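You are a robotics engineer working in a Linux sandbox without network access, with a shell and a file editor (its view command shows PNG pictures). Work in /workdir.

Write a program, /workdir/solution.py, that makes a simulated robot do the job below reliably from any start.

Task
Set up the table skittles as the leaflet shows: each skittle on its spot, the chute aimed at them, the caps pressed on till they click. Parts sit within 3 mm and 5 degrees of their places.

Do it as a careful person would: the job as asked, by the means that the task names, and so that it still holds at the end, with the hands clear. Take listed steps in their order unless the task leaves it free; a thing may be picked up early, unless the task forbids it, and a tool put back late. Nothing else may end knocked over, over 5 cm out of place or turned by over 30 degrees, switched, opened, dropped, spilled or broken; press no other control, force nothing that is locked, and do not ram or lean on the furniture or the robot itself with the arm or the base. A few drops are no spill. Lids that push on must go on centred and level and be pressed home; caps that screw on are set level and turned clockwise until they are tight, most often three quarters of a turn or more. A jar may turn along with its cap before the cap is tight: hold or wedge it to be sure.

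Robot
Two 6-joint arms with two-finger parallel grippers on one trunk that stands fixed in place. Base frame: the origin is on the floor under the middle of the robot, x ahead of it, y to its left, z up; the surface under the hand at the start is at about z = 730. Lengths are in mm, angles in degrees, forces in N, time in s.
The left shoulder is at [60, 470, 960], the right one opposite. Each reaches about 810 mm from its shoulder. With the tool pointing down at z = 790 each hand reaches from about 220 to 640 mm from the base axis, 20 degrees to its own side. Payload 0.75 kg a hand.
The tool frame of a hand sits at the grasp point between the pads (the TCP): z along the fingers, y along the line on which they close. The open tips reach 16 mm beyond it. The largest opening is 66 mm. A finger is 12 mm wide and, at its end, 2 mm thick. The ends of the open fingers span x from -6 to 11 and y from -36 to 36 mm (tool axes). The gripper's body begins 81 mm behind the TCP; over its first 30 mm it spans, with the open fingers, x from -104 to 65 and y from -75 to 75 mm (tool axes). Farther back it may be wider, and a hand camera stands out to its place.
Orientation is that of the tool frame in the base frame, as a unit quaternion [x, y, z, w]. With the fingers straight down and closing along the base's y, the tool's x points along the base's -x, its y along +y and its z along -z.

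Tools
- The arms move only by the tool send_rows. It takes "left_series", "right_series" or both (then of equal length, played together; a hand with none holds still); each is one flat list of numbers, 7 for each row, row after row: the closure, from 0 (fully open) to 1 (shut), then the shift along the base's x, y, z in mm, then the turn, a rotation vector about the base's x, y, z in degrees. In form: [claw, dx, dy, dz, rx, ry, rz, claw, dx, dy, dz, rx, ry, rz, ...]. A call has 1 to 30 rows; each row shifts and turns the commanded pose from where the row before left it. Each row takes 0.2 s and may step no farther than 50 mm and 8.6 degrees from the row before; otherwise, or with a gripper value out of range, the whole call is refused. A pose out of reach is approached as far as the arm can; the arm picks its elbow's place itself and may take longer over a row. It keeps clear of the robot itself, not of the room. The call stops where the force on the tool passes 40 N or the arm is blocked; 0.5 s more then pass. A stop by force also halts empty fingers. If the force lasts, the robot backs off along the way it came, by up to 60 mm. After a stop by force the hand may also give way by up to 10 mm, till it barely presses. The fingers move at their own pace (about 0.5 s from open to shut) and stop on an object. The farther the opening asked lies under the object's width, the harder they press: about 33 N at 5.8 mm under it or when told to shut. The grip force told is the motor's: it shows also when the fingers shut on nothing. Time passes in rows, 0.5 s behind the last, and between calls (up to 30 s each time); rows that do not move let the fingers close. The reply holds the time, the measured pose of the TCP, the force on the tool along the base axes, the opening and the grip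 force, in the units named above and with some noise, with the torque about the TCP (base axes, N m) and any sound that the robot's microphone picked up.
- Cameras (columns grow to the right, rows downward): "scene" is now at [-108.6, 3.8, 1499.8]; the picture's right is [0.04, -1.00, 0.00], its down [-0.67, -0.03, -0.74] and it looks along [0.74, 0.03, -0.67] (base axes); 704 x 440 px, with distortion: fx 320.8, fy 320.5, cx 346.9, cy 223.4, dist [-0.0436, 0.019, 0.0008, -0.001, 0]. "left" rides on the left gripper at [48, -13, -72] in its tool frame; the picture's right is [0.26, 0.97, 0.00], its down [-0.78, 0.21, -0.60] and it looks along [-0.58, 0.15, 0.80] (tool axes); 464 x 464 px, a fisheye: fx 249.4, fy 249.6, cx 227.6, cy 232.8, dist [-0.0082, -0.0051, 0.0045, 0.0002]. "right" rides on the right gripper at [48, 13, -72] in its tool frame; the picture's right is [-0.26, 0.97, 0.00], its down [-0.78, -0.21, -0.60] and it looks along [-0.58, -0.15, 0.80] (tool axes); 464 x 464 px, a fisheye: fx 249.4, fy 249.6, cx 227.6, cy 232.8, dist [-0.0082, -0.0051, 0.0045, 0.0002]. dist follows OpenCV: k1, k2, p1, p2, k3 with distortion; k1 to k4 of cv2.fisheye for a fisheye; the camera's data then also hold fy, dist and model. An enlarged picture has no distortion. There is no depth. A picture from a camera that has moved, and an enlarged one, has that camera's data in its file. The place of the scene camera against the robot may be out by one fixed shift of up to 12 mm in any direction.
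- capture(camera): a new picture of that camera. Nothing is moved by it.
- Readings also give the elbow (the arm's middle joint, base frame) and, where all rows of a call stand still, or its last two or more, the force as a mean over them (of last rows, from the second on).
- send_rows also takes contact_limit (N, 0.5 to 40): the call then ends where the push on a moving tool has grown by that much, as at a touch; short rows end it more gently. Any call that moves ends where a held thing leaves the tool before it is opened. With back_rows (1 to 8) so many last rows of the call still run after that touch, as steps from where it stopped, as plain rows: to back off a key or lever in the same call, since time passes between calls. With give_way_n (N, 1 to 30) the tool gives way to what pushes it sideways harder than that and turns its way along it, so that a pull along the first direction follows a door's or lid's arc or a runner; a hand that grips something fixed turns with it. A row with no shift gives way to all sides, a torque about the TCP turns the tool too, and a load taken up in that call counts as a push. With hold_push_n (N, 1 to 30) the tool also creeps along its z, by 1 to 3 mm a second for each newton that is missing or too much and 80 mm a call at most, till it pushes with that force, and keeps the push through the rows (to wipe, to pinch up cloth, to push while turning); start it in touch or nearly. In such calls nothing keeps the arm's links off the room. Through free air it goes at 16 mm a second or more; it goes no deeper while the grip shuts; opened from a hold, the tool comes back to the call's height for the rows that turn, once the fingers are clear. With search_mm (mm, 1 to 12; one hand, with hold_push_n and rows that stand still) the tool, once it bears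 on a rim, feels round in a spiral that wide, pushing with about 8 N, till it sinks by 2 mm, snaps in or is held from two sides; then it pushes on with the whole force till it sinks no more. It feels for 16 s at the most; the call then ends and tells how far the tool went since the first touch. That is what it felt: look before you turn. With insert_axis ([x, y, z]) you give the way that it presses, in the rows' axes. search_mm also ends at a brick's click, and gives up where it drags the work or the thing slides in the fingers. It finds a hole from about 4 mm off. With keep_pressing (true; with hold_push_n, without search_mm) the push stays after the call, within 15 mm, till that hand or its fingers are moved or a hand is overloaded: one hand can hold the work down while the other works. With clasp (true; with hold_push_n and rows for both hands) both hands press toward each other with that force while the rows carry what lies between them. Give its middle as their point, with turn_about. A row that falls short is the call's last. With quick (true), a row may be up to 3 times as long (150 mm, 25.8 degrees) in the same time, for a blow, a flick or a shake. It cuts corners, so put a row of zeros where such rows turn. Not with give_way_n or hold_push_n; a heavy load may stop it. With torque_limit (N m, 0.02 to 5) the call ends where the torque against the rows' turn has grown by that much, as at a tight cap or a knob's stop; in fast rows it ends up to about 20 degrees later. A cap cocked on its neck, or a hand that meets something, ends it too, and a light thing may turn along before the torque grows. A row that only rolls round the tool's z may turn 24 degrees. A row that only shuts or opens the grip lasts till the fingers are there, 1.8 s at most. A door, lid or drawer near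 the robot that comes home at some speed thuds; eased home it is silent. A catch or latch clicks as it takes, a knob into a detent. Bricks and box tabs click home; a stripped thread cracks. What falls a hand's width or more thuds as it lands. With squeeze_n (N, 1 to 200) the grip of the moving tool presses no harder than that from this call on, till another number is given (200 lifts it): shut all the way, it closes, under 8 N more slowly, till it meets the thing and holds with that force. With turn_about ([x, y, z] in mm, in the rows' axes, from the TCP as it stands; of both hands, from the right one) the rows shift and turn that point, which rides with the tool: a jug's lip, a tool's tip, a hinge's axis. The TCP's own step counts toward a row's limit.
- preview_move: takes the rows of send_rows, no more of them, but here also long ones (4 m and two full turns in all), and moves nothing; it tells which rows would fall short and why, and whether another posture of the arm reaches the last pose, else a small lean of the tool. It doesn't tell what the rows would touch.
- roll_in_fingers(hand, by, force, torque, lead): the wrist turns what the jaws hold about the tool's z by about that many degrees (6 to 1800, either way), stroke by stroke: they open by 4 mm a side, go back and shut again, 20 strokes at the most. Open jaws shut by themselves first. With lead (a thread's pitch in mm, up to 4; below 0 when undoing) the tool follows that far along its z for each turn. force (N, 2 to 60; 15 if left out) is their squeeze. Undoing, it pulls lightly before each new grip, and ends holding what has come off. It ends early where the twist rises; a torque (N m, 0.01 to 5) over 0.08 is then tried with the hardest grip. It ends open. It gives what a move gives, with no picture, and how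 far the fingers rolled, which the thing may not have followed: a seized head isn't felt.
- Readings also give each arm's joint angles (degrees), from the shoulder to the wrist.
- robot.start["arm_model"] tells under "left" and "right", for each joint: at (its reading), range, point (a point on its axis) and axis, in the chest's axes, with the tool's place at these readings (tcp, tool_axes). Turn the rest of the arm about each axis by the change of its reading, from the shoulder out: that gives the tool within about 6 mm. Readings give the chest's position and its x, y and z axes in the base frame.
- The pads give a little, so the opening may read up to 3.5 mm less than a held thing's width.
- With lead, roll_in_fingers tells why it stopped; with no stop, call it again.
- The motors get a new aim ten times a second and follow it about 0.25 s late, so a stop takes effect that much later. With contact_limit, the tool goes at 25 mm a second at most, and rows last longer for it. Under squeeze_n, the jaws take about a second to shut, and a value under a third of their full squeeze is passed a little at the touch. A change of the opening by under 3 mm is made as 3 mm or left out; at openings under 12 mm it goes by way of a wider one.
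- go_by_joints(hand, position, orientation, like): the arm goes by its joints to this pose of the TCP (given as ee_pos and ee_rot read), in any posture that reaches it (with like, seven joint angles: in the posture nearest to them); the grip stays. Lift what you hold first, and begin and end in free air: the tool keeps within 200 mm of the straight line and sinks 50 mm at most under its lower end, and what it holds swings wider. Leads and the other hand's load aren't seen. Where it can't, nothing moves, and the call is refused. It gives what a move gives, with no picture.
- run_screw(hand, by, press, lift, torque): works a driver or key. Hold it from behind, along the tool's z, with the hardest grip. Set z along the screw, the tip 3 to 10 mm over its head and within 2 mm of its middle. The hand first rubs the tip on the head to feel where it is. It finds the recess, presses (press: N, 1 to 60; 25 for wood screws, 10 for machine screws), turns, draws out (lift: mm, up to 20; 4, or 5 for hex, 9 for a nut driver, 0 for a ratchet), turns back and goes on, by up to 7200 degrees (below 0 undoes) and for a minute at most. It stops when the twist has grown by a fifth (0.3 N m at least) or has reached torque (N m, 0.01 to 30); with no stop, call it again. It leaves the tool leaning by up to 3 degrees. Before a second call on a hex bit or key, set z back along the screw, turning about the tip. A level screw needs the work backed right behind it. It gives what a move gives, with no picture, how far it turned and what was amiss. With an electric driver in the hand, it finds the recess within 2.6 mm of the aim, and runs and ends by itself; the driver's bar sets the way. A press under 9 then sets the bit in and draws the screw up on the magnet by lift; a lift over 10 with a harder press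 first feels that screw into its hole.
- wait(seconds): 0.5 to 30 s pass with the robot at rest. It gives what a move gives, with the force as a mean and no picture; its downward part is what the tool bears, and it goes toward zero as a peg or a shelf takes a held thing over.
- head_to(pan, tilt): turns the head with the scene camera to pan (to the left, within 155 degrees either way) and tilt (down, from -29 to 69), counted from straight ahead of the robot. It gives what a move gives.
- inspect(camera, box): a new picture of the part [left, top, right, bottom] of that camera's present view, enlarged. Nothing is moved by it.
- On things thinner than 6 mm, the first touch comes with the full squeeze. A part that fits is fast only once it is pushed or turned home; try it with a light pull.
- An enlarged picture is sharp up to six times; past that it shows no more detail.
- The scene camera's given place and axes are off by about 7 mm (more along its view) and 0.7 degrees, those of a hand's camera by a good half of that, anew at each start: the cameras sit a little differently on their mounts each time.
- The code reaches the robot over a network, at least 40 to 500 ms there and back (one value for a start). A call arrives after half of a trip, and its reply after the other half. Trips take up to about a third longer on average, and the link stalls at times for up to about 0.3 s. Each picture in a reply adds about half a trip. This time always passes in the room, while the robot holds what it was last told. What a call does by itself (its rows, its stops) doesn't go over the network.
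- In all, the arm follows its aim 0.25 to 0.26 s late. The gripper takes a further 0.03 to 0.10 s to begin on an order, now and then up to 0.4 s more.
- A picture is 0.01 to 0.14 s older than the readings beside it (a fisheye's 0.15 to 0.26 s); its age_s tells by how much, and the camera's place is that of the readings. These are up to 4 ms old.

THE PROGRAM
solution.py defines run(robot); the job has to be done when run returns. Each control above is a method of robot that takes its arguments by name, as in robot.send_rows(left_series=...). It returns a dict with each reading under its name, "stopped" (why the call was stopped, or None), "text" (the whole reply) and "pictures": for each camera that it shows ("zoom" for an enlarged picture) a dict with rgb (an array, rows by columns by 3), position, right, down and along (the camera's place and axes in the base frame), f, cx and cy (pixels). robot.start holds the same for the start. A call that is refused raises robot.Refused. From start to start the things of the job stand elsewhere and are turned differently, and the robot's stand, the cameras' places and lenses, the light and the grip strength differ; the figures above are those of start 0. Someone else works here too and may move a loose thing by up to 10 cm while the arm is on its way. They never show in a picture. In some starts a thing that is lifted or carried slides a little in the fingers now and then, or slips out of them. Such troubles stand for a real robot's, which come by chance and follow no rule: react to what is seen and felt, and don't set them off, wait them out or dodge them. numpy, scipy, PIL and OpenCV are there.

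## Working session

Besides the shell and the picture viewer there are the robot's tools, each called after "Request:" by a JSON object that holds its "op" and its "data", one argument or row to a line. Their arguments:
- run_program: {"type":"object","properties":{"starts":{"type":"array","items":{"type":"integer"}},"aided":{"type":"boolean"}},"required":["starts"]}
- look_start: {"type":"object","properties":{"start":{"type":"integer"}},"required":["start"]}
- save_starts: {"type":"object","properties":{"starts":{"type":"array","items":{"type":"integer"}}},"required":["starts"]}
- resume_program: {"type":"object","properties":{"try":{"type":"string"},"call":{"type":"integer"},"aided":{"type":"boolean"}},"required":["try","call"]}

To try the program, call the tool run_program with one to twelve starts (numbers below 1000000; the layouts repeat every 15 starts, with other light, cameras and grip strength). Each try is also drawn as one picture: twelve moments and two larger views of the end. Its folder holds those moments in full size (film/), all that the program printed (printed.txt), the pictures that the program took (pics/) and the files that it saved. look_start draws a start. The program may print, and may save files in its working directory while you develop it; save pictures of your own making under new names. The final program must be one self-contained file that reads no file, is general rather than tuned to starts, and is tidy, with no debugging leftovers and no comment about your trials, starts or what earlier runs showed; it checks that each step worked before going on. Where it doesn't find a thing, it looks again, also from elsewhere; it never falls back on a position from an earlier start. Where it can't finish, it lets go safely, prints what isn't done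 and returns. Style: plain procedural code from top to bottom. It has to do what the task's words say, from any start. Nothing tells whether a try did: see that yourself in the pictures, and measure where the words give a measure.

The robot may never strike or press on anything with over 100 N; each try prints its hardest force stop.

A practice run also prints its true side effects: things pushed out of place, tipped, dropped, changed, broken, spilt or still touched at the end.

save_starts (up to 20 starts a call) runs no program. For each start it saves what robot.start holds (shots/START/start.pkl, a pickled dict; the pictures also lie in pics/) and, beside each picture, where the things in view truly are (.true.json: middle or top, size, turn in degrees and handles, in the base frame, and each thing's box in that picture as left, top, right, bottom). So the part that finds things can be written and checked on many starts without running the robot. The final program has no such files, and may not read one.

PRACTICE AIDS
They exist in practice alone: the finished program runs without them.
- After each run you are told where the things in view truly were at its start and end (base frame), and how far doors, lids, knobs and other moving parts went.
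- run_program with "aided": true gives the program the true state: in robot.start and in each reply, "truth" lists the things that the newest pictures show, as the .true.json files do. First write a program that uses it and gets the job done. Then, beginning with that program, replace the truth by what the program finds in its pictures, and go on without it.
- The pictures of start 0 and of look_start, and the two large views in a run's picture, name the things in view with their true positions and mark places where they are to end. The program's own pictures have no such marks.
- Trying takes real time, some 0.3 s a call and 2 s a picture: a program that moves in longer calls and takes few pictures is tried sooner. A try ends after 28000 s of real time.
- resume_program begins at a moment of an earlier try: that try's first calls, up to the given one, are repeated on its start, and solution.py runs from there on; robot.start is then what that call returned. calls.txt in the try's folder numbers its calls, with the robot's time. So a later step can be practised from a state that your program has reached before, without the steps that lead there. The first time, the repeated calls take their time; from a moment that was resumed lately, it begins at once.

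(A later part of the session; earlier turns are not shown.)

```bash
cd /workdir; ls; wc -l src/*
```

```text
__pycache__
build.sh
dev
mont.py
pics
runs
shots
solution.py
src
start0
v
   92 src/p1_math.py
  296 src/p2_shapes.py
  185 src/p3_vision.py
  162 src/p4_arm.py
  219 src/p5_find.py
  212 src/p6_plan.py
  174 src/p7_survey.py
  316 src/p8_skills.py
   99 src/p9_main.py
 1755 total
```

```bash
cd /workdir; cat src/p1* src/p2*
```

```text
"""Sets up the table skittles in the leaflet's order: rails, caps, chute, back board, skittles, balls.

Every part is found by fitting a model of its edges to the pictures. The hand cameras steer each grip
and each placing; a part that one hand cannot take all the way is set down and taken up again.
Lengths are in mm, angles in radians, poses are 4 x 4 matrices.
"""
import cv2
import numpy as np
from scipy.optimize import least_squares
from scipy.spatial import ConvexHull
from scipy.spatial.transform import Rotation

TABLE = 730.0
DEG = np.pi / 180
UP = np.array([0.0, 0.0, 1.0])
DOWN = np.diag([-1.0, 1.0, -1.0])
SIDE = {'left': 1, 'right': -1}


class Trouble(Exception):
    """A step did not work."""


# ---------------------------------------------------------------- poses

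def norm(v):
    return np.linalg.norm(v, axis=-1)


def unit(v):
    return v / np.maximum(norm(v), 1e-9)[..., None]


def rot(axis, angle):
    """Rotation matrices about the x, y or z axis (0, 1, 2)."""
    angle = np.asarray(angle, float)
    i, j = (axis + 1) % 3, (axis + 2) % 3
    R = np.zeros(angle.shape + (3, 3))
    R[..., axis, axis] = 1
    R[..., i, i] = R[..., j, j] = np.cos(angle)
    R[..., j, i] = np.sin(angle)
    R[..., i, j] = -np.sin(angle)
    return R


def frame(p=(0, 0, 0), R=np.eye(3)):
    p = np.asarray(p, float)
    T = np.zeros(np.broadcast_shapes(p.shape[:-1], R.shape[:-2]) + (4, 4))
    T[..., :3, :3], T[..., :3, 3], T[..., 3, 3] = R, p, 1
    return T


def inv(T):
    R = np.swapaxes(T[..., :3, :3], -1, -2)
    return frame(-(R @ T[..., :3, 3:])[..., 0], R)


def put(T, points):
    return np.asarray(points, float) @ np.swapaxes(T[..., :3, :3], -1, -2) + (
        T[..., None, :3, 3] if T.ndim > 2 else T[:3, 3])


def twist(d):
    """The pose of a shift and a rotation vector."""
    return frame(d[:3], Rotation.from_rotvec(d[3:]).as_matrix())


def untwist(T):
    return np.r_[T[:3, 3], Rotation.from_matrix(T[:3, :3]).as_rotvec()]


def shifted(T, d):
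    return frame(d) @ T


def heading(T):
    return np.arctan2(T[1, 0], T[0, 0])


def lean(T):
    return np.arccos(np.clip(T[..., 2, 2], -1, 1))


def spread(sigmas, at=np.eye(4)):
    """Covariance of a twist whose independent parts (mm and degrees) act in the frame `at`."""
    R, p = at[:3, :3], at[:3, 3]
    A = np.block([[R, np.cross(p, R.T).T], [np.zeros((3, 3)), R]])
    return (A * (np.asarray(sigmas) * [1, 1, 1, DEG, DEG, DEG]) ** 2) @ A.T


def lattice(*axes):
    return np.stack(np.meshgrid(*axes, indexing='ij'), -1).reshape(-1, len(axes))
# ---------------------------------------------------------------- shapes

# Bounds of log(red / green), log(blue / green) and brightness.
COLOURS = {
    'any': (-9, 9, -9, 9, -99, 999),
    'table': (-0.6, 0.03, 0.0, 0.7, -99, 999),
    'wood': (0.08, 0.62, -0.85, -0.2, 25, 999),
    'pale': (0.02, 0.42, -0.68, -0.1, 30, 999),
    'brown': (0.3, 1.0, -0.8, -0.03, 12, 999),
    'red': (0.62, 9, -0.55, 0.45, 20, 999),
    'green': (-9, -0.25, -0.9, -0.03, 15, 999),
    'white': (-0.12, 0.18, -0.3, 0.1, 55, 999),
    'brass': (-0.1, 0.75, -9, -0.3, 10, 999),
    'gold': (-0.3, 1.0, -9, -0.63, 10, 999),
    'sheen': (-0.5, 1.5, -9, 0.0, -99, 999),
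    'dull': (-9, 9, -0.7, 9, -99, 999),
    'ink': (0.08, 0.9, -0.85, -0.1, 10, 170),
    'robot': (-0.15, 0.15, -0.15, 0.3, -99, 75),
    'finger': (-0.2, 0.4, -0.55, 0.3, -99, 120),
}
COLOUR = {name: i for i, name in enumerate(COLOURS)}
BOUNDS = np.array(list(COLOURS.values()), np.float32)


def new_shape(colour):
    """Convex solids with their corners, and edge samples.

    A sample is a point, its tangent, its outward direction, the normals of the two faces that meet there,
    the colours inside and outside, and whether it also shows when both faces are seen.
    """
    return {'colour': COLOUR[colour], 'solids': [], 'corners': [], 'edges': np.zeros((0, 18)), 'cones': []}


def add_edges(shape, P, tangent, out, n1, n2, inside, outside='any', crease=False):
    columns = [np.broadcast_to(c, P.shape) for c in (P, tangent, out, n1, n2)]
    marks = np.tile([COLOUR[inside], COLOUR[outside], crease], (len(P), 1))
    shape['edges'] = np.vstack([shape['edges'], np.hstack(columns + [marks])])


def along(a, b, step):
    n = max(2, round(norm(b - a) / step))
    return a + (np.arange(n)[:, None] + 0.5) / n * (b - a)


def ring(n):
    angle = (np.arange(n) + 0.5) * 2 * np.pi / n
    return np.c_[np.cos(angle), np.sin(angle), np.zeros(n)]


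def box(x0, x1, y0, y1, z0, z1):
    return np.array([(x, y, z) for x in (x0, x1) for y in (y0, y1) for z in (z0, z1)], float)


def add_solid(shape, corners):
    planes = ConvexHull(corners).equations
    shape['solids'].append(planes[np.unique(planes.round(4) + 0.0, axis=0, return_index=True)[1]])
    shape['corners'].append(corners)


def add_block(shape, corners, colour, step, crease=True):
    add_solid(shape, corners)
    hull = ConvexHull(corners)
    for i, others in enumerate(hull.neighbors):
        for j in others[others > i]:
            n1, n2 = hull.equations[i, :3], hull.equations[j, :3]
            if n1 @ n2 < 0.95:
                a, b = corners[np.intersect1d(hull.simplices[i], hull.simplices[j])]
                add_edges(shape, along(a, b, step), unit(b - a), unit(n1 + n2), n1, n2, colour, crease=crease)


def add_turned(shape, foot, profile, colours, step, splits=(), count=20):
    """A body of revolution from (radius, height) pairs; it is convex between the splits."""
    profile = np.array(profile, float)
    closed = np.vstack([(0, profile[0, 1]), profile, (0, profile[-1, 1])])
    normals = unit(np.diff(closed, axis=0)[:, ::-1] * [1, -1])
    radial = ring(count)
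    for i, (r, z) in enumerate(profile):
        if i not in splits:
            n1, n2 = [radial * n[0] + UP * n[1] for n in normals[i:i + 2]]
            add_edges(shape, foot + r * radial + z * UP, np.cross(UP, radial), unit(n1 + n2), n1, n2, *colours)
    for i in range(len(profile) - 1):
        if norm(profile[i + 1] - profile[i]) > 0.9 * step:
            for r, z in along(profile[i], profile[i + 1], step):
                shape['cones'].append((*foot, r, z, *normals[i + 1], *map(COLOUR.get, colours)))
    ends = [0, *splits, len(profile) - 1]
    for a, b in zip(ends, ends[1:]):
        add_solid(shape, np.vstack([foot + r * ring(10) + z * UP for r, z in profile[a:b + 1]]))


def add_disc(shape, middle, radius, inside, outside, count=12):
    radial = ring(count)
    add_edges(shape, middle + radius * radial, np.cross(UP, radial), radial, UP, UP, inside, outside, True)


def add_line(shape, a, b, out, inside, outside):
    a, b = np.array(a, float), np.array(b, float)
    add_edges(shape, along(a, b, 7), unit(b - a), out, UP, UP, inside, outside, True)


def finish(shape):
    """Drops the samples that lie on seams between solids, and notes the shape's extent."""
    edges = shape['edges']
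    keep = np.ones(len(edges), bool)
    for planes in shape['solids']:
        for normal in (edges[:, 9:12], edges[:, 12:15]):
            keep &= ((edges[:, :3] + 0.3 * normal) @ planes[:, :3].T + planes[:, 3]).max(1) > 0.05
    points = np.vstack(shape['corners'])
    shape['edges'], shape['cones'] = edges[keep], np.array(shape['cones']).reshape(-1, 9)
    shape['low'], shape['high'] = points.min(0), points.max(0)
    shape['middle'] = (shape['low'] + shape['high']) / 2
    shape['radius'] = norm(points - shape['middle']).max()
    return shape


DECK = TABLE + 18
SPOTS = [np.array([115.6 + (i + j) * 28.3, (i - j) * 28.3, 0]) for i in (0, 1, -1) for j in (0, 1, -1)]
RAIL_PINS = [np.array([x, y, 0]) for y in (84.0, -84.0) for x in (20.5, 200.5)]
BACK_PINS = [np.array([205.6, y, 0]) for y in (50.0, -50.0)]
CHUTE_PIN = np.array([-165.3, 0, 0])
CHUTE_HOLE = np.array([-54.7, 0, 0])
RINGS = [np.array([-70.3, y, 0]) for y in (62.0, -62.0)]


def add_diamond(shape, middle):
    for spot in SPOTS:
        add_disc(shape, spot - SPOTS[0] + middle, 9.15, 'red' if spot is SPOTS[0] else 'white', 'green')
    for a in (-1, 1):
        for b in (-1, 1):
            add_line(shape, middle + (72 * a, 0, 0), middle + (0, 72 * b, 0), unit(np.array([a, b, 0])), 'green', 'wood')


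def diamond_shape():
    shape = new_shape('red')
    add_diamond(shape, np.zeros(3))
    add_solid(shape, box(-50, 50, -50, 50, -0.1, 0))
    return finish(shape)


def board_shape():
    shape = new_shape('wood')
    add_block(shape, box(-219.6, 219.6, -94.3, 94.3, -15, 0), 'wood', 7, False)
    add_diamond(shape, SPOTS[0])
    for a in (-1, 1):
        add_line(shape, (-14.4 + 1.2 * a, -84, 0), (-14.4 + 1.2 * a, 84, 0), np.array([a, 0, 0]), 'ink', 'wood')
    for middle in RINGS:
        add_turned(shape, middle, [(12, 0), (12, 4.5)], ('brass', 'any'), 9)
    for pins, top in ((RAIL_PINS, 39.8), ([*BACK_PINS, CHUTE_PIN], 29.5)):
        for pin in pins:
            add_turned(shape, pin, [(3.8, 0), (3.8, top - 1.5), (2.3, top)], ('brass', 'any'), 5, count=10)
    return finish(shape)


def bar_shape(half, height, hole, colour):
    shape = new_shape(colour)
    add_block(shape, box(-half, half, -9, 9, 0, height), colour, 5)
    for x in (-hole, hole):
        add_disc(shape, np.array([x, 0, height]), 4.75, 'any', colour)
    return finish(shape)


def chute_shape():
    shape = new_shape('red')
    side = [(-70.5, 0), (-70.5, 55.8), (-39.2, 55.8), (70.5, 1.3), (70.5, 0)]
    add_block(shape, np.array([(x, y, z) for x, z in side for y in (-19, 19)]), 'red', 5)
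    lip = [(-39.2, 55.8), (-38.8, 63.3), (70.5, 9.1), (70.5, 1.3)]
    for a in (-1, 1):
        add_block(shape, np.array([(x, a * y, z) for x, z in lip for y in (13.3, 19)]), 'red', 5)
    add_disc(shape, CHUTE_HOLE + 55.8 * UP, 4.75, 'any', 'red')
    return finish(shape)


def round_shape(profile, colour, step, splits=(), edge=None):
    shape = new_shape(colour)
    add_turned(shape, np.zeros(3), profile, edge or (colour, 'any'), step, splits, 24)
    return finish(shape)


def fingers_shape(opening):
    shape = new_shape('finger')
    end = np.vstack([box(-1.2, 8.7, -0.1, 1.6, 16, 16)[::2], box(-21.3, 19.8, 5.5, 25.2, -39, -39)[::2]])
    for a in (-1, 1):
        add_block(shape, (end + [0, opening / 2, 0]) * [1, a, 1], 'finger', 1.5, False)
        add_solid(shape, (box(-27, 27, 5, 27, -81, -39) + [0, opening / 2, 0]) * [1, a, 1])
    shape['edges'] = shape['edges'][shape['edges'][:, 2] > -25]
    return finish(shape)


def hand_points(opening):
    """Points on the gripper's skin, in the tool frame."""
    points = []
    for s in np.r_[0:0.5:0.06, 0.5:1.01:0.125]:
        xs = np.linspace(-1.2 - 20 * s, 8.7 + 11 * s, 3 + int(4 * s))
        ys = opening / 2 + np.array([5.5 * s, 1.6 + 23.6 * s])
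        points.append(lattice(xs, np.r_[ys, -ys], [16 - 55 * s]))
    for *ends, step in ((-27, 27, opening / 2 + 5, opening / 2 + 27, -81, -45, 10), (-32, 26, 0, 75, -100, -81, 9.5),
                        (-104, -60, 0, 23, -128, -86, 9), (-60, -32, 0, 14, -130, -100, 14), (38, 66, 0, 27, -88, -62, 9),
                        (-38, 45, 0, 32, -160, -100, 16), (-45, 45, 0, 45, -245, -160, 23)):
        low, high = np.array(ends[::2]), np.array(ends[1::2])
        block = lattice(*[np.linspace(a, b, 2 + int((b - a) / step)) for a, b in zip(low, high)])
        block = block[(block[:, 0] == low[0]) | (block[:, 0] == high[0]) | (block[:, 1] == high[1]) | (block[:, 2] == high[2])]
        points += [block, block[block[:, 1] > 0] * [1, -1, 1]]
    return np.vstack(points)


STEEP = np.array([-50, -45, -41, -37, -32, -25, -17, -8, 0, 8, 17, 25, 32, 37, 41, 45, 50]) * DEG
BOTH = (0, np.pi)
FLAT = np.outer([-1, 1], [37, 41, 45, 50, 55, 65, 78, 90, 102, 114, 125, 135, 143]).ravel() * DEG


def grips(points, depth, pitches=STEEP, flips=(0,), rolls=(0,)):
    """Tool poses in a part's frame that close along its y on points (x, z), `depth` mm behind the finger tips."""
    return np.array([frame((x, 0, z), rot(2, flip) @ rot(1, pitch) @ DOWN @ rot(2, roll)) @ frame((-PAD, 0, depth - 16))
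                     for x, z in points for flip in flips for pitch in pitches for roll in rolls])


def new_jaws(width, play, holds):
    opening = min(width + play, 66)
    return {'width': width, 'opening': opening, 'hand': hand_points(opening), 'grips': holds}


def jaws_for(kind, hold):
    """The fingers close either along a part's y or, if it lies on its side, along its z."""
    return KINDS[kind]['jaws'][int(abs(hold[2, 1]) > 0.9)]


def new_kind(shape, count, turns, jaws, rests, marks, balance=0.0):
    """A kind of part: its symmetries about z, the grips on it, how it can rest, and the points that must meet."""
    poses = []
    for R in [np.eye(3), *rests]:
        middle = R @ shape['middle']
        poses.append(frame((-middle[0], -middle[1], -(np.vstack(shape['corners']) @ R[2]).min()), R))
    return {'shape': shape, 'count': count, 'jaws': jaws, 'grips': np.vstack([pair['grips'] for pair in jaws]),
            'round': turns > 2, 'turns': frame(R=rot(2, np.arange(turns) * 2 * np.pi / turns)),
            'rests': poses, 'marks': np.array(marks, float), 'balance': balance}


def bar_kind(half, height, hole, colour, count, points):
    """A bar that has fallen on its side is righted by way of standing on its end."""
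    sideways = frame(height / 2 * UP, ON_SIDE.T) @ grips([(x * hole, 2) for x in (-1, -0.6, 0, 0.6, 1)], 5, flips=BOTH)
    return new_kind(bar_shape(half, height, hole, colour), count, 2,
                    [new_jaws(18, 20, grips(points, 8)), new_jaws(height, 18, sideways)],
                    [ON_SIDE, ON_END], [(-hole, 0, 0), (hole, 0, 0)])


def chute_kind():
    holds = grips([(-56, 42), (-40, 42), (-25, 40), (-8, 33), (10, 25), (28, 17), (0, 14)], 8, flips=BOTH)
    sideways = np.vstack([frame(27.9 * UP, R) @ grips([(-54, 13), (-59, 13)], 4, flips=BOTH) for R in (ON_SIDE, ON_SIDE.T)])
    return new_kind(chute_shape(), 1, 1, [new_jaws(38, 20, holds), new_jaws(56, 10, sideways)],
                    [ON_SIDE, ON_SIDE.T, ON_END], [CHUTE_HOLE, (0, 0, 0)], -22.0)


def skittle_kind(colour, count):
    profile = [(8.35, 0), (11, 21), (10.75, 24.5), (5.3, 50.3), (7.55, 61), (7.4, 66.2), (3.1, 72)]
    holds = np.vstack([grips([(0, 63)], 8), grips([(0, 23)], 5, STEEP[4:-4]), grips([(0, 23)], 4, FLAT)])
    return new_kind(round_shape(profile, colour, 2.5, (3,)), count, 24, [new_jaws(18, 16, holds)],
                    [rot(1, 94.7 * DEG)], [(0, 0, 0)])


def cap_kind():
    shape = round_shape([(8, 0), (7.9, 14.9), (4.5, 18.5)], 'gold', 1.5, edge=('sheen', 'dull'))
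    holds = np.vstack([grips([(0, 9.5)], 5), grips([(0, 9)], 3, FLAT)])
    endways = frame(9.25 * UP, ON_SIDE.T) @ grips([(0, 0)], 3, [0], BOTH)
    return new_kind(shape, 4, 24, [new_jaws(16, 16, holds), new_jaws(18.5, 12, endways)], [rot(1, np.pi / 2)], [(0, 0, 0)])


def ball_kind():
    profile = [(14 * np.sin(a), 14 - 14 * np.cos(a)) for a in np.linspace(0.15, np.pi - 0.15, 15)]
    holds = grips([(0, 14)], 5, rolls=np.arange(-36, 37, 12) * DEG)
    return new_kind(round_shape(profile, 'white', 2.5), 2, 24, [new_jaws(28, 16, holds)], [], [(0, 0, 14)])


def new_slot(step, kind, place, entry=0.0, yaw=0.0):
    """Where a part belongs on the board. It meets its pins `entry` mm above there."""
    return {'step': step, 'kind': kind, 'T': frame(place, rot(2, yaw)), 'entry': entry}


PAD = 3.7
BOARD, DIAMOND = board_shape(), diamond_shape()
ON_SIDE, ON_END = rot(0, np.pi / 2), rot(1, -np.pi / 2)
KINDS = {
    'rail': bar_kind(106, 30, 90, 'brown', 2, [(x, z) for x in range(-90, 91, 18) for z in (20, 24)]),
    'back board': bar_kind(73, 50, 50, 'green', 1, [(x, 38) for x in range(-60, 61, 15)]),
    'chute': chute_kind(),
    'red skittle': skittle_kind('red', 1),
    'pale skittle': skittle_kind('pale', 8),
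    'ball': ball_kind(),
    'cap': cap_kind(),
}
SLOTS = [
    *[new_slot(2, 'rail', (a + b) / 2, 40) for a, b in (RAIL_PINS[:2], RAIL_PINS[2:])],
    *[new_slot(3, 'cap', pin + 30 * UP, 10) for pin in RAIL_PINS],
    new_slot(4, 'chute', CHUTE_PIN - CHUTE_HOLE, 30),
    new_slot(4, 'back board', np.mean(BACK_PINS, 0), 30, np.pi / 2),
    *[new_slot(5, 'red skittle' if spot is SPOTS[0] else 'pale skittle', spot) for spot in SPOTS],
    *[new_slot(6, 'ball', middle + 1.6 * UP) for middle in RINGS],
]
```

```bash
cd /workdir; cat src/p3* src/p4*
```

```text
# ---------------------------------------------------------------- pictures

def view_of(picture):
    axes = np.array([picture['right'], picture['down'], picture['along']]).T
    view = {key: picture.get(key) for key in ('f', 'cx', 'cy', 'dist', 'model')}
    view['fy'] = picture.get('fy', picture['f'])
    view['T'] = frame(picture['position'], Rotation.from_matrix(axes).as_matrix())
    view['rgb'] = cv2.GaussianBlur(picture['rgb'].astype(np.float32), (0, 0), 0.6)
    return view


def pixels(view, points):
    """Where points given in the camera's frame show in the picture."""
    x, y, z = points[..., 0], points[..., 1], points[..., 2]
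    k = view['dist']
    if view['model'] == 'fisheye':
        r = np.hypot(x, y) + 1e-9
        t = np.arctan2(r, z)
        t2 = t * t
        scale = t * (1 + t2 * (k[0] + t2 * (k[1] + t2 * (k[2] + t2 * k[3])))) / r
    else:
        scale = 1 / np.maximum(z, 1e-3)
        if view['model'] == 'radial':
            r2 = np.minimum((x * x + y * y) * scale ** 2, 4)
            scale = scale * (1 + r2 * (k[0] + r2 * (k[1] + r2 * k[4])))
    return np.stack([x * scale * view['f'] + view['cx'], y * scale * view['fy'] + view['cy']], -1)


def in_view(view, points, margin=5):
    uv = pixels(view, points)
    size = np.array(view['rgb'].shape[1::-1])
    inside = ((uv > margin) & (uv < size - 1 - margin)).all(-1)
    return inside & (norm(uv - size / 2) < 0.56 * size[0]) if view['model'] == 'fisheye' else inside


def sample(image, uv):
    flat = uv.reshape(-1, 2).astype(np.float32)
    grid = np.vstack([flat, np.zeros((1024 - len(flat) % 1024, 2), np.float32)]).reshape(-1, 1024, 2)
    values = cv2.remap(image, grid, None, cv2.INTER_LINEAR)
    return values.reshape((-1,) + image.shape[2:])[:len(flat)].reshape(uv.shape[:-1] + image.shape[2:])


def likeness(rgb, colour):
    """From 0 to 1, how well colours fit a class. Where glare cuts off red or green, they may truly be stronger."""
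    logs, glare = np.log(rgb + 6), np.float32(0.25) * (rgb > 246)
    bounds = BOUNDS[np.asarray(colour, int)]
    red, blue, bright = logs[..., 0] - logs[..., 1], logs[..., 2] - logs[..., 1], rgb.max(-1)
    fit = 1.0
    for i, (most, least, softness) in enumerate(((red + glare[..., 0], red, 0.1), (blue, blue - glare[..., 1], 0.1),
                                                 (bright, bright, 16))):
        fit = np.minimum(fit, 0.5 + np.minimum(most - bounds[..., 2 * i], bounds[..., 2 * i + 1] - least) / softness)
    return np.maximum(fit, 0)


def blocked(points, bodies, margin):
    """Which sight lines to points pass through bodies, a list of (shape, pose), all in the camera's frame."""
    hit = np.zeros(len(points), bool)
    rays = unit(points)
    for shape, T in bodies:
        middle = put(T, shape['middle'])
        near = np.flatnonzero(~hit & (norm(np.cross(rays, middle)) < shape['radius'] + margin + 1))
        if len(near):
            eye, way = inv(T)[:3, 3], points[near] @ T[:3, :3]
            for planes in shape['solids']:
                rate = way @ planes[:, :3].T + 1e-12
                t = (margin - planes[:, 3] - planes[:, :3] @ eye) / rate
                hit[near] |= np.where(rate < 0, t, 0).max(1) < np.minimum(np.where(rate > 0, t, 1).min(1), 1)
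    return hit


def outline(shape, T):
    """The edge samples that a camera sees of a shape at T: point, tangent, outward direction and two colours."""
    eye = inv(T)[:3, 3]
    edges, cones = shape['edges'], shape['cones']
    to_eye = unit(eye - edges[:, :3])
    first, second = (edges[:, 9:12] * to_eye).sum(1), (edges[:, 12:15] * to_eye).sum(1)
    shows = (np.maximum(first, second) > 0.03) & ((np.minimum(first, second) < 0.02) | (edges[:, 17] > 0))
    parts = [edges[shows][:, [*range(9), 15, 16]]]
    d = eye - cones[:, :3]
    r, z, outward, upward = cones[:, 3:7].T
    cosine = (r - upward * (d[:, 2] - z) / np.maximum(outward, 1e-6)) / (norm(d[:, :2]) + 1e-9)
    for sign in (-1, 1):
        angle = np.arctan2(d[:, 1], d[:, 0]) + sign * np.arccos(np.clip(cosine, -1, 1))
        radial = np.c_[np.cos(angle), np.sin(angle), 0 * angle]
        P = cones[:, :3] + radial * r[:, None] + UP * z[:, None]
        tangent = UP * outward[:, None] - radial * upward[:, None]
        normal = radial * outward[:, None] + UP * upward[:, None]
        parts.append(np.c_[P, tangent, normal, cones[:, 7:]][abs(cosine) < 0.98])
    E = np.vstack(parts)
    lifted = put(T, E[:, :3] + 0.2 * E[:, 6:9]) * 0.997
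    return E[~blocked(lifted, [(shape, T)], 0)]


def across(E, T):
    """For edge samples, the points in the camera's frame and the outward directions across the sight lines."""
    P = put(T, E[:, :3])
    normal = unit(np.cross(P, E[:, 3:6] @ T[:3, :3].T))
    return P, normal * np.where((normal * (E[:, 6:9] @ T[:3, :3].T)).sum(1) < 0, -1, 1)[:, None]


def contrast(a, b):
    return norm(a - b) / (a.max(-1) + b.max(-1) + 30)


def edge_steps(view, E, P, normal, span):
    """The three likeliest colour steps across each edge sample: offsets (pixels) and weights."""
    ray = unit(P)
    s = np.arange(-span - 4, span + 5)
    sideways = np.cross(normal, ray)[:, None, None] * np.array([-1.2, 0, 1.2])[:, None, None]
    lines = ray[:, None, None] + (normal[:, None, None] * s[:, None] + sideways) / view['f']
    rgb = sample(view['rgb'], pixels(view, lines)).mean(1)
    slope = norm(rgb[:, 2:] - rgb[:, :-2])[:, 2:-2]
    before, at, after = slope[:, :-2], slope[:, 1:-1], slope[:, 2:]
    inside, outside = rgb[:, 2:-6], rgb[:, 6:-2]
    strength = np.clip(at / (inside.max(-1) + outside.max(-1) + 30) * 12 - 0.25, 0, 1)
    weight = (at >= before) * (at > after) * strength * in_view(view, lines[:, 1, 4:-4], 3)
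    weight = weight * likeness(inside, E[:, 9:10]) * likeness(outside, E[:, 10:11])
    offset = s[4:-4] + np.clip((after - before) / (2 * (2 * at - before - after) + 1e-6), -0.5, 0.5)
    best = np.argsort(-weight * np.exp(-0.5 * (offset / span) ** 2), 1)[:, :3]
    return np.take_along_axis(offset, best, 1), np.take_along_axis(weight, best, 1)


def track(view, shape, T0, prior, others, reach):
    """Fits a shape to a view, in the camera's frame, from the pose T0 with the covariance `prior`.

    Edges are sought up to `reach` mm away. Gives the pose, the part of the outline that is in sight, the share
    of that which was found, and what the picture tells of the pose as an information matrix.
    """
    T, firmness = T0.copy(), np.linalg.inv(prior)
    widest = max(reach * view['f'] / norm(put(T, shape['middle'])), 3)
    for span in [*np.geomspace(widest, 3, 2 + int(np.log2(widest / 3))).round(), 3]:
        E = outline(shape, T)
        P, normal = across(E, T)
        seen = in_view(view, P) & ~blocked(P - 2.5 * unit(P), others, 0.7)
        if seen.sum() < 6:
            return {'T': T0, 'sight': 0.0, 'share': 0.0, 'count': 0.0, 'info': np.zeros((6, 6))}
        X, normal = E[seen, :3], normal[seen]
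        offset, weight = edge_steps(view, E[seen], P[seen], normal, int(span))
        for sigma in span * np.array([0.6, 0.4, 0.28]):
            P = put(T, X)
            gain = view['f'] / norm(P)
            error = offset - ((normal * P).sum(1) * gain)[:, None]
            belief = weight * np.exp(-0.5 * (error / sigma) ** 2)
            total = belief.sum(1)
            residual, trust = (belief * error).sum(1) / (total + 1e-9), total / (total + 0.15)
            n = normal @ T[:3, :3]
            J = np.c_[n, np.cross(X, n)] * gain[:, None]
            weighted = J.T * (trust / sigma ** 2) * 0.2
            info = weighted @ J
            T = T @ twist(np.linalg.solve(info + firmness, weighted @ residual - firmness @ untwist(inv(T0) @ T)))
    count = np.minimum(trust / 0.7, 1).sum()
    return {'T': T, 'sight': seen.mean(), 'share': count / len(X), 'count': count, 'info': info}


def fit(view, shape, T, sigmas, others, reach, pivot=None):
    """Like track, with all poses in the base frame. The sigmas act in its axes, about the shape's middle."""
    to_camera = inv(view['T'])
    about = inv(T) @ frame(put(T, shape['middle']) if pivot is None else pivot)
    others = [(other, to_camera @ pose) for other, pose in others]
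    found = track(view, shape, to_camera @ T, spread(sigmas, about), others, reach)
    return {**found, 'T': view['T'] @ found['T']}


def sweep(view, shape, poses, width, taken=None):
    """A quick score from 0 to 1 for many like poses: do the colours change across the outline, `width` mm each way?"""
    poses = inv(view['T']) @ poses
    T = poses[len(poses) // 2]
    E = outline(shape, T)
    E = E[::1 + len(E) // 90]
    out = width * across(E, T)[1] @ T[:3, :3]
    inner, outer = (pixels(view, put(poses, E[:, :3] + a * out)) for a in (-1, 1))
    a, b = sample(view['rgb'], inner), sample(view['rgb'], outer)
    score = likeness(a, E[:, 9]) * likeness(b, E[:, 10]) * np.minimum(6 * contrast(a, b), 1)
    if taken is not None:
        score = np.where(sample(taken, inner) > 0, 0.25, score)
    return score.mean(1)


def silhouettes(view, bodies):
    mask = np.zeros(view['rgb'].shape[:2], np.uint8)
    for shape, T in bodies:
        for corners in shape['corners']:
            uv = np.clip(pixels(view, put(inv(view['T']) @ T, corners)), -3000, 3000)
            cv2.fillConvexPoly(mask, cv2.convexHull(uv.round().astype(np.int32)), 1)
    return mask


# ---------------------------------------------------------------- the arm

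UPPER_ARM, FOREARM, HAND = np.array([60.0, 0, 300]), 300.0, 199.7
FLANGE = rot(1, np.pi / 2)
LIMITS = np.array([(-170, -100, 25, -170, 15, -171), (170, 69, 170, 170, 122, 171)]) * DEG
SLACK = np.array([0.08, 1.05, 0.3, 0.05, 0.1, 0.05]) * DEG  # the lead that overcomes each joint's friction
SAG = np.array([0, 1.1, 0.3, 0, 0, 0]) * DEG
STIFFNESS = np.array([300, 300, 400, 180, 180, 180]) * 1000.0  # N mm per radian
PARKING = {hand: frame((300, 480 * side, 1050), DOWN) for hand, side in SIDE.items()}


def shoulder(hand):
    return np.array([60.0, 470.0 * SIDE[hand], 960.0])


def forward(hand, q):
    """The tool's pose, as the robot reads it, at the joint angles q."""
    R = rot(2, q[..., 0]) @ rot(1, q[..., 1])
    p = shoulder(hand) + R @ UPPER_ARM
    R = R @ rot(1, q[..., 2] - np.pi / 2)
    p = p + R[..., 0] * FOREARM
    R = R @ rot(0, q[..., 3]) @ rot(1, q[..., 4]) @ rot(0, q[..., 5])
    return frame(p + R[..., 0] * HAND, R @ FLANGE)


def backward(hand, T):
    """The joint angles for read poses of the tool; the arm is stretched where they are out of reach."""
    wrist = T[..., :3, 3] - T[..., :3, 2] * HAND - shoulder(hand)
    waist, out, upper = np.arctan2(wrist[..., 1], wrist[..., 0]), norm(wrist[..., :2]), norm(UPPER_ARM)
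    cosine = (upper ** 2 + norm(wrist) ** 2 - FOREARM ** 2) / (2 * upper * norm(wrist))
    first = np.arctan2(out, wrist[..., 2]) - np.arccos(np.clip(cosine, -1, 1))
    second = np.arctan2(out - upper * np.sin(first), wrist[..., 2] - upper * np.cos(first))
    lift = first - np.arctan2(UPPER_ARM[0], UPPER_ARM[2])
    M = np.swapaxes(rot(2, waist) @ rot(1, second - np.pi / 2), -1, -2) @ T[..., :3, :3] @ FLANGE.T
    return np.stack([waist, lift, second - lift, np.arctan2(M[..., 1, 0], -M[..., 2, 0]),
                     np.arccos(np.clip(M[..., 0, 0], -1, 1)), np.arctan2(M[..., 0, 1], M[..., 0, 2])], -1)


def tool_pose(arm, q):
    """Where the tool truly is at the joint readings q."""
    return arm['base'] @ forward(arm['hand'], q + arm['offsets']) @ arm['tool']


def joints_for(arm, T):
    return backward(arm['hand'], inv(arm['base']) @ T @ inv(arm['tool'])) - arm['offsets']


def reachable(arm, q):
    return ((q > LIMITS[0]) & (q + np.maximum(arm['offsets'], 0) < LIMITS[1])).all(-1)


def read_pose(reply, hand):
    return frame(reply[hand + '_ee_pos'], Rotation.from_quat(reply[hand + '_ee_rot']).as_matrix())


def take_reading(arm, reply):
    hand = arm['hand']
    arm['q'] = backward(hand, read_pose(reply, hand))
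    arm['opening'], arm['force'] = reply[hand + '_opening'], np.array(reply[hand + '_wrist_force'])


def new_arm(start, hand):
    """An arm's state. The true place of its camera comes from where that sees the fingers."""
    view = view_of(start['pictures'][hand])
    given = inv(read_pose(start, hand)) @ view['T']
    fingers, prior = fingers_shape(start[hand + '_opening']), spread((3, 3, 3, 0.4, 0.4, 0.4), given)
    fits = [track(view, fingers, inv(given) @ frame(d), prior, [], 6) for d in (np.zeros(3), *3.5 * np.eye(3), *-3.5 * np.eye(3))]
    arm = {'hand': hand, 'given': given, 'mount': inv(max(fits, key=lambda found: found['share'])['T']),
           'base': np.eye(4), 'offsets': np.zeros(6), 'tool': np.eye(4), 'claw': 0.0, 'load': None, 'snapped': False}
    take_reading(arm, start)
    return arm


def anchor(robot, arm):
    """Parks the arm by its joints, after which its aim is known."""
    hand, T = arm['hand'], PARKING[arm['hand']]
    q = backward(hand, T)
    take_reading(arm, robot.go_by_joints(hand=hand, position=T[:3, 3].tolist(), like=np.insert(q / DEG, 2, 0).tolist(),
                                         orientation=Rotation.from_matrix(T[:3, :3]).as_quat().tolist()))
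    arm.update(aim=T, goal=arm['q'], way=np.zeros(6))


def gap(A, B):
    """The shift and the turn, in base axes, from one pose to another."""
    return np.r_[B[:3, 3] - A[:3, 3], untwist(B @ inv(A))[3:]]


def play(robot, arm, aims):
    """Sends the arm's aim through these joint angles, and listens for a cap's snap."""
    hand = arm['hand']
    poses, rows = [arm['aim'], *forward(hand, np.array(aims) - SAG)], []
    for A, B in zip(poses, poses[1:]):
        step = gap(A, B) / [1, 1, 1, DEG, DEG, DEG]
        parts = int(max(norm(step[:3]) / 49, norm(step[3:]) / 8.4)) + 1
        rows += [[arm['claw'], *(step / parts)]] * parts
    for i in range(0, len(rows), 30):
        reply = robot.send_rows(**{hand + '_series': np.ravel(rows[i:i + 30]).tolist()})
        take_reading(arm, reply)
        arm['snapped'] |= any(word in line for line in reply['text'].split('\n') if line.startswith('heard')
                              for word in ('snap', 'click'))
        if reply['stopped'] or 'out of reach' in reply['text']:
            arm.update(aim=read_pose(reply, hand), goal=arm['q'], way=np.zeros(6))
            raise Trouble(f"the {hand} arm was stopped: {reply['stopped'] or 'out of reach'}")
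    arm['aim'] = poses[-1]


def glide(robot, arm, path):
    """Moves through joint angles, with each joint's aim ahead by its slack in the way that it last went."""
    aims = []
    for goal in path:
        change = goal - arm['goal']
        length = norm(forward(arm['hand'], goal)[:3, 3] - forward(arm['hand'], arm['goal'])[:3, 3])
        count = int(max(length / 32, abs(change).sum() / (8 * DEG))) + 1
        for k in range(count):
            arm['way'] = np.clip(arm['way'] + change / count / (0.15 * DEG), -1, 1)
            aims.append(arm['goal'] + change * (k + 1) / count + arm['way'] * SLACK)
        arm['goal'] = goal
    play(robot, arm, aims + aims[-1:])


def bear(robot, arm, T, push):
    """Holds the tool at T, with the soft joints' aim so far ahead that it pushes with about this force."""
    q = arm['goal'] = joints_for(arm, T)
    levers = (tool_pose(arm, q + 1e-4 * np.eye(6))[:, :3, 3] - T[:3, 3]) / 1e-4
    play(robot, arm, [q + arm['way'] * SLACK + levers @ push / STIFFNESS] * 2)


def column(arm, T, height):
    """Joint angles from T straight up, in growing steps, as far as the arm reaches."""
    rises = np.array([0, 2.5, 6, 11, 18, 28, 42, 60, 80, 105, 130, 160, 190, 220])
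    q = joints_for(arm, shifted(T, np.outer([*rises[rises < height - 1], height], UP)))
    if not reachable(arm, q[0]):
        raise Trouble(f"the {arm['hand']} arm cannot reach there")
    return list(q[np.logical_and.accumulate(reachable(arm, q))])


def lower(robot, arm, T, height, approach=(), learn=0.5):
    """Comes straight down to T from this height, and learns from how far the arm falls short."""
    glide(robot, arm, [*approach, *column(arm, T, height)[::-1]])
    miss = gap(*forward(arm['hand'], np.array([arm['goal'], arm['q']])))
    if norm(miss[:3]) > 24 or norm(miss[3:]) > 6 * DEG:
        raise Trouble(f"the {arm['hand']} arm does not follow")
    arm['aim'] = frame(arm['aim'][:3, 3] + learn * miss[:3], (twist(learn * miss) @ arm['aim'])[:3, :3])


def rise(robot, arm, height):
    glide(robot, arm, column(arm, tool_pose(arm, arm['goal']), height)[1:] or [arm['goal']])


def set_fingers(robot, arm, opening):
    arm['claw'] = 1 - opening / 66
    play(robot, arm, [backward(arm['hand'], arm['aim']) + SAG] * 2)


def look(robot, arm):
    """A view from the hand's camera, and the fingers that stand in it."""
    view = view_of(robot.capture(camera=arm['hand'])['pictures'][arm['hand']])
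    arm['q'] = backward(arm['hand'], view['T'] @ inv(arm['given']))
    T = tool_pose(arm, arm['q'])
    return {**view, 'T': T @ arm['mount']}, (fingers_shape(arm['opening']), T)
```

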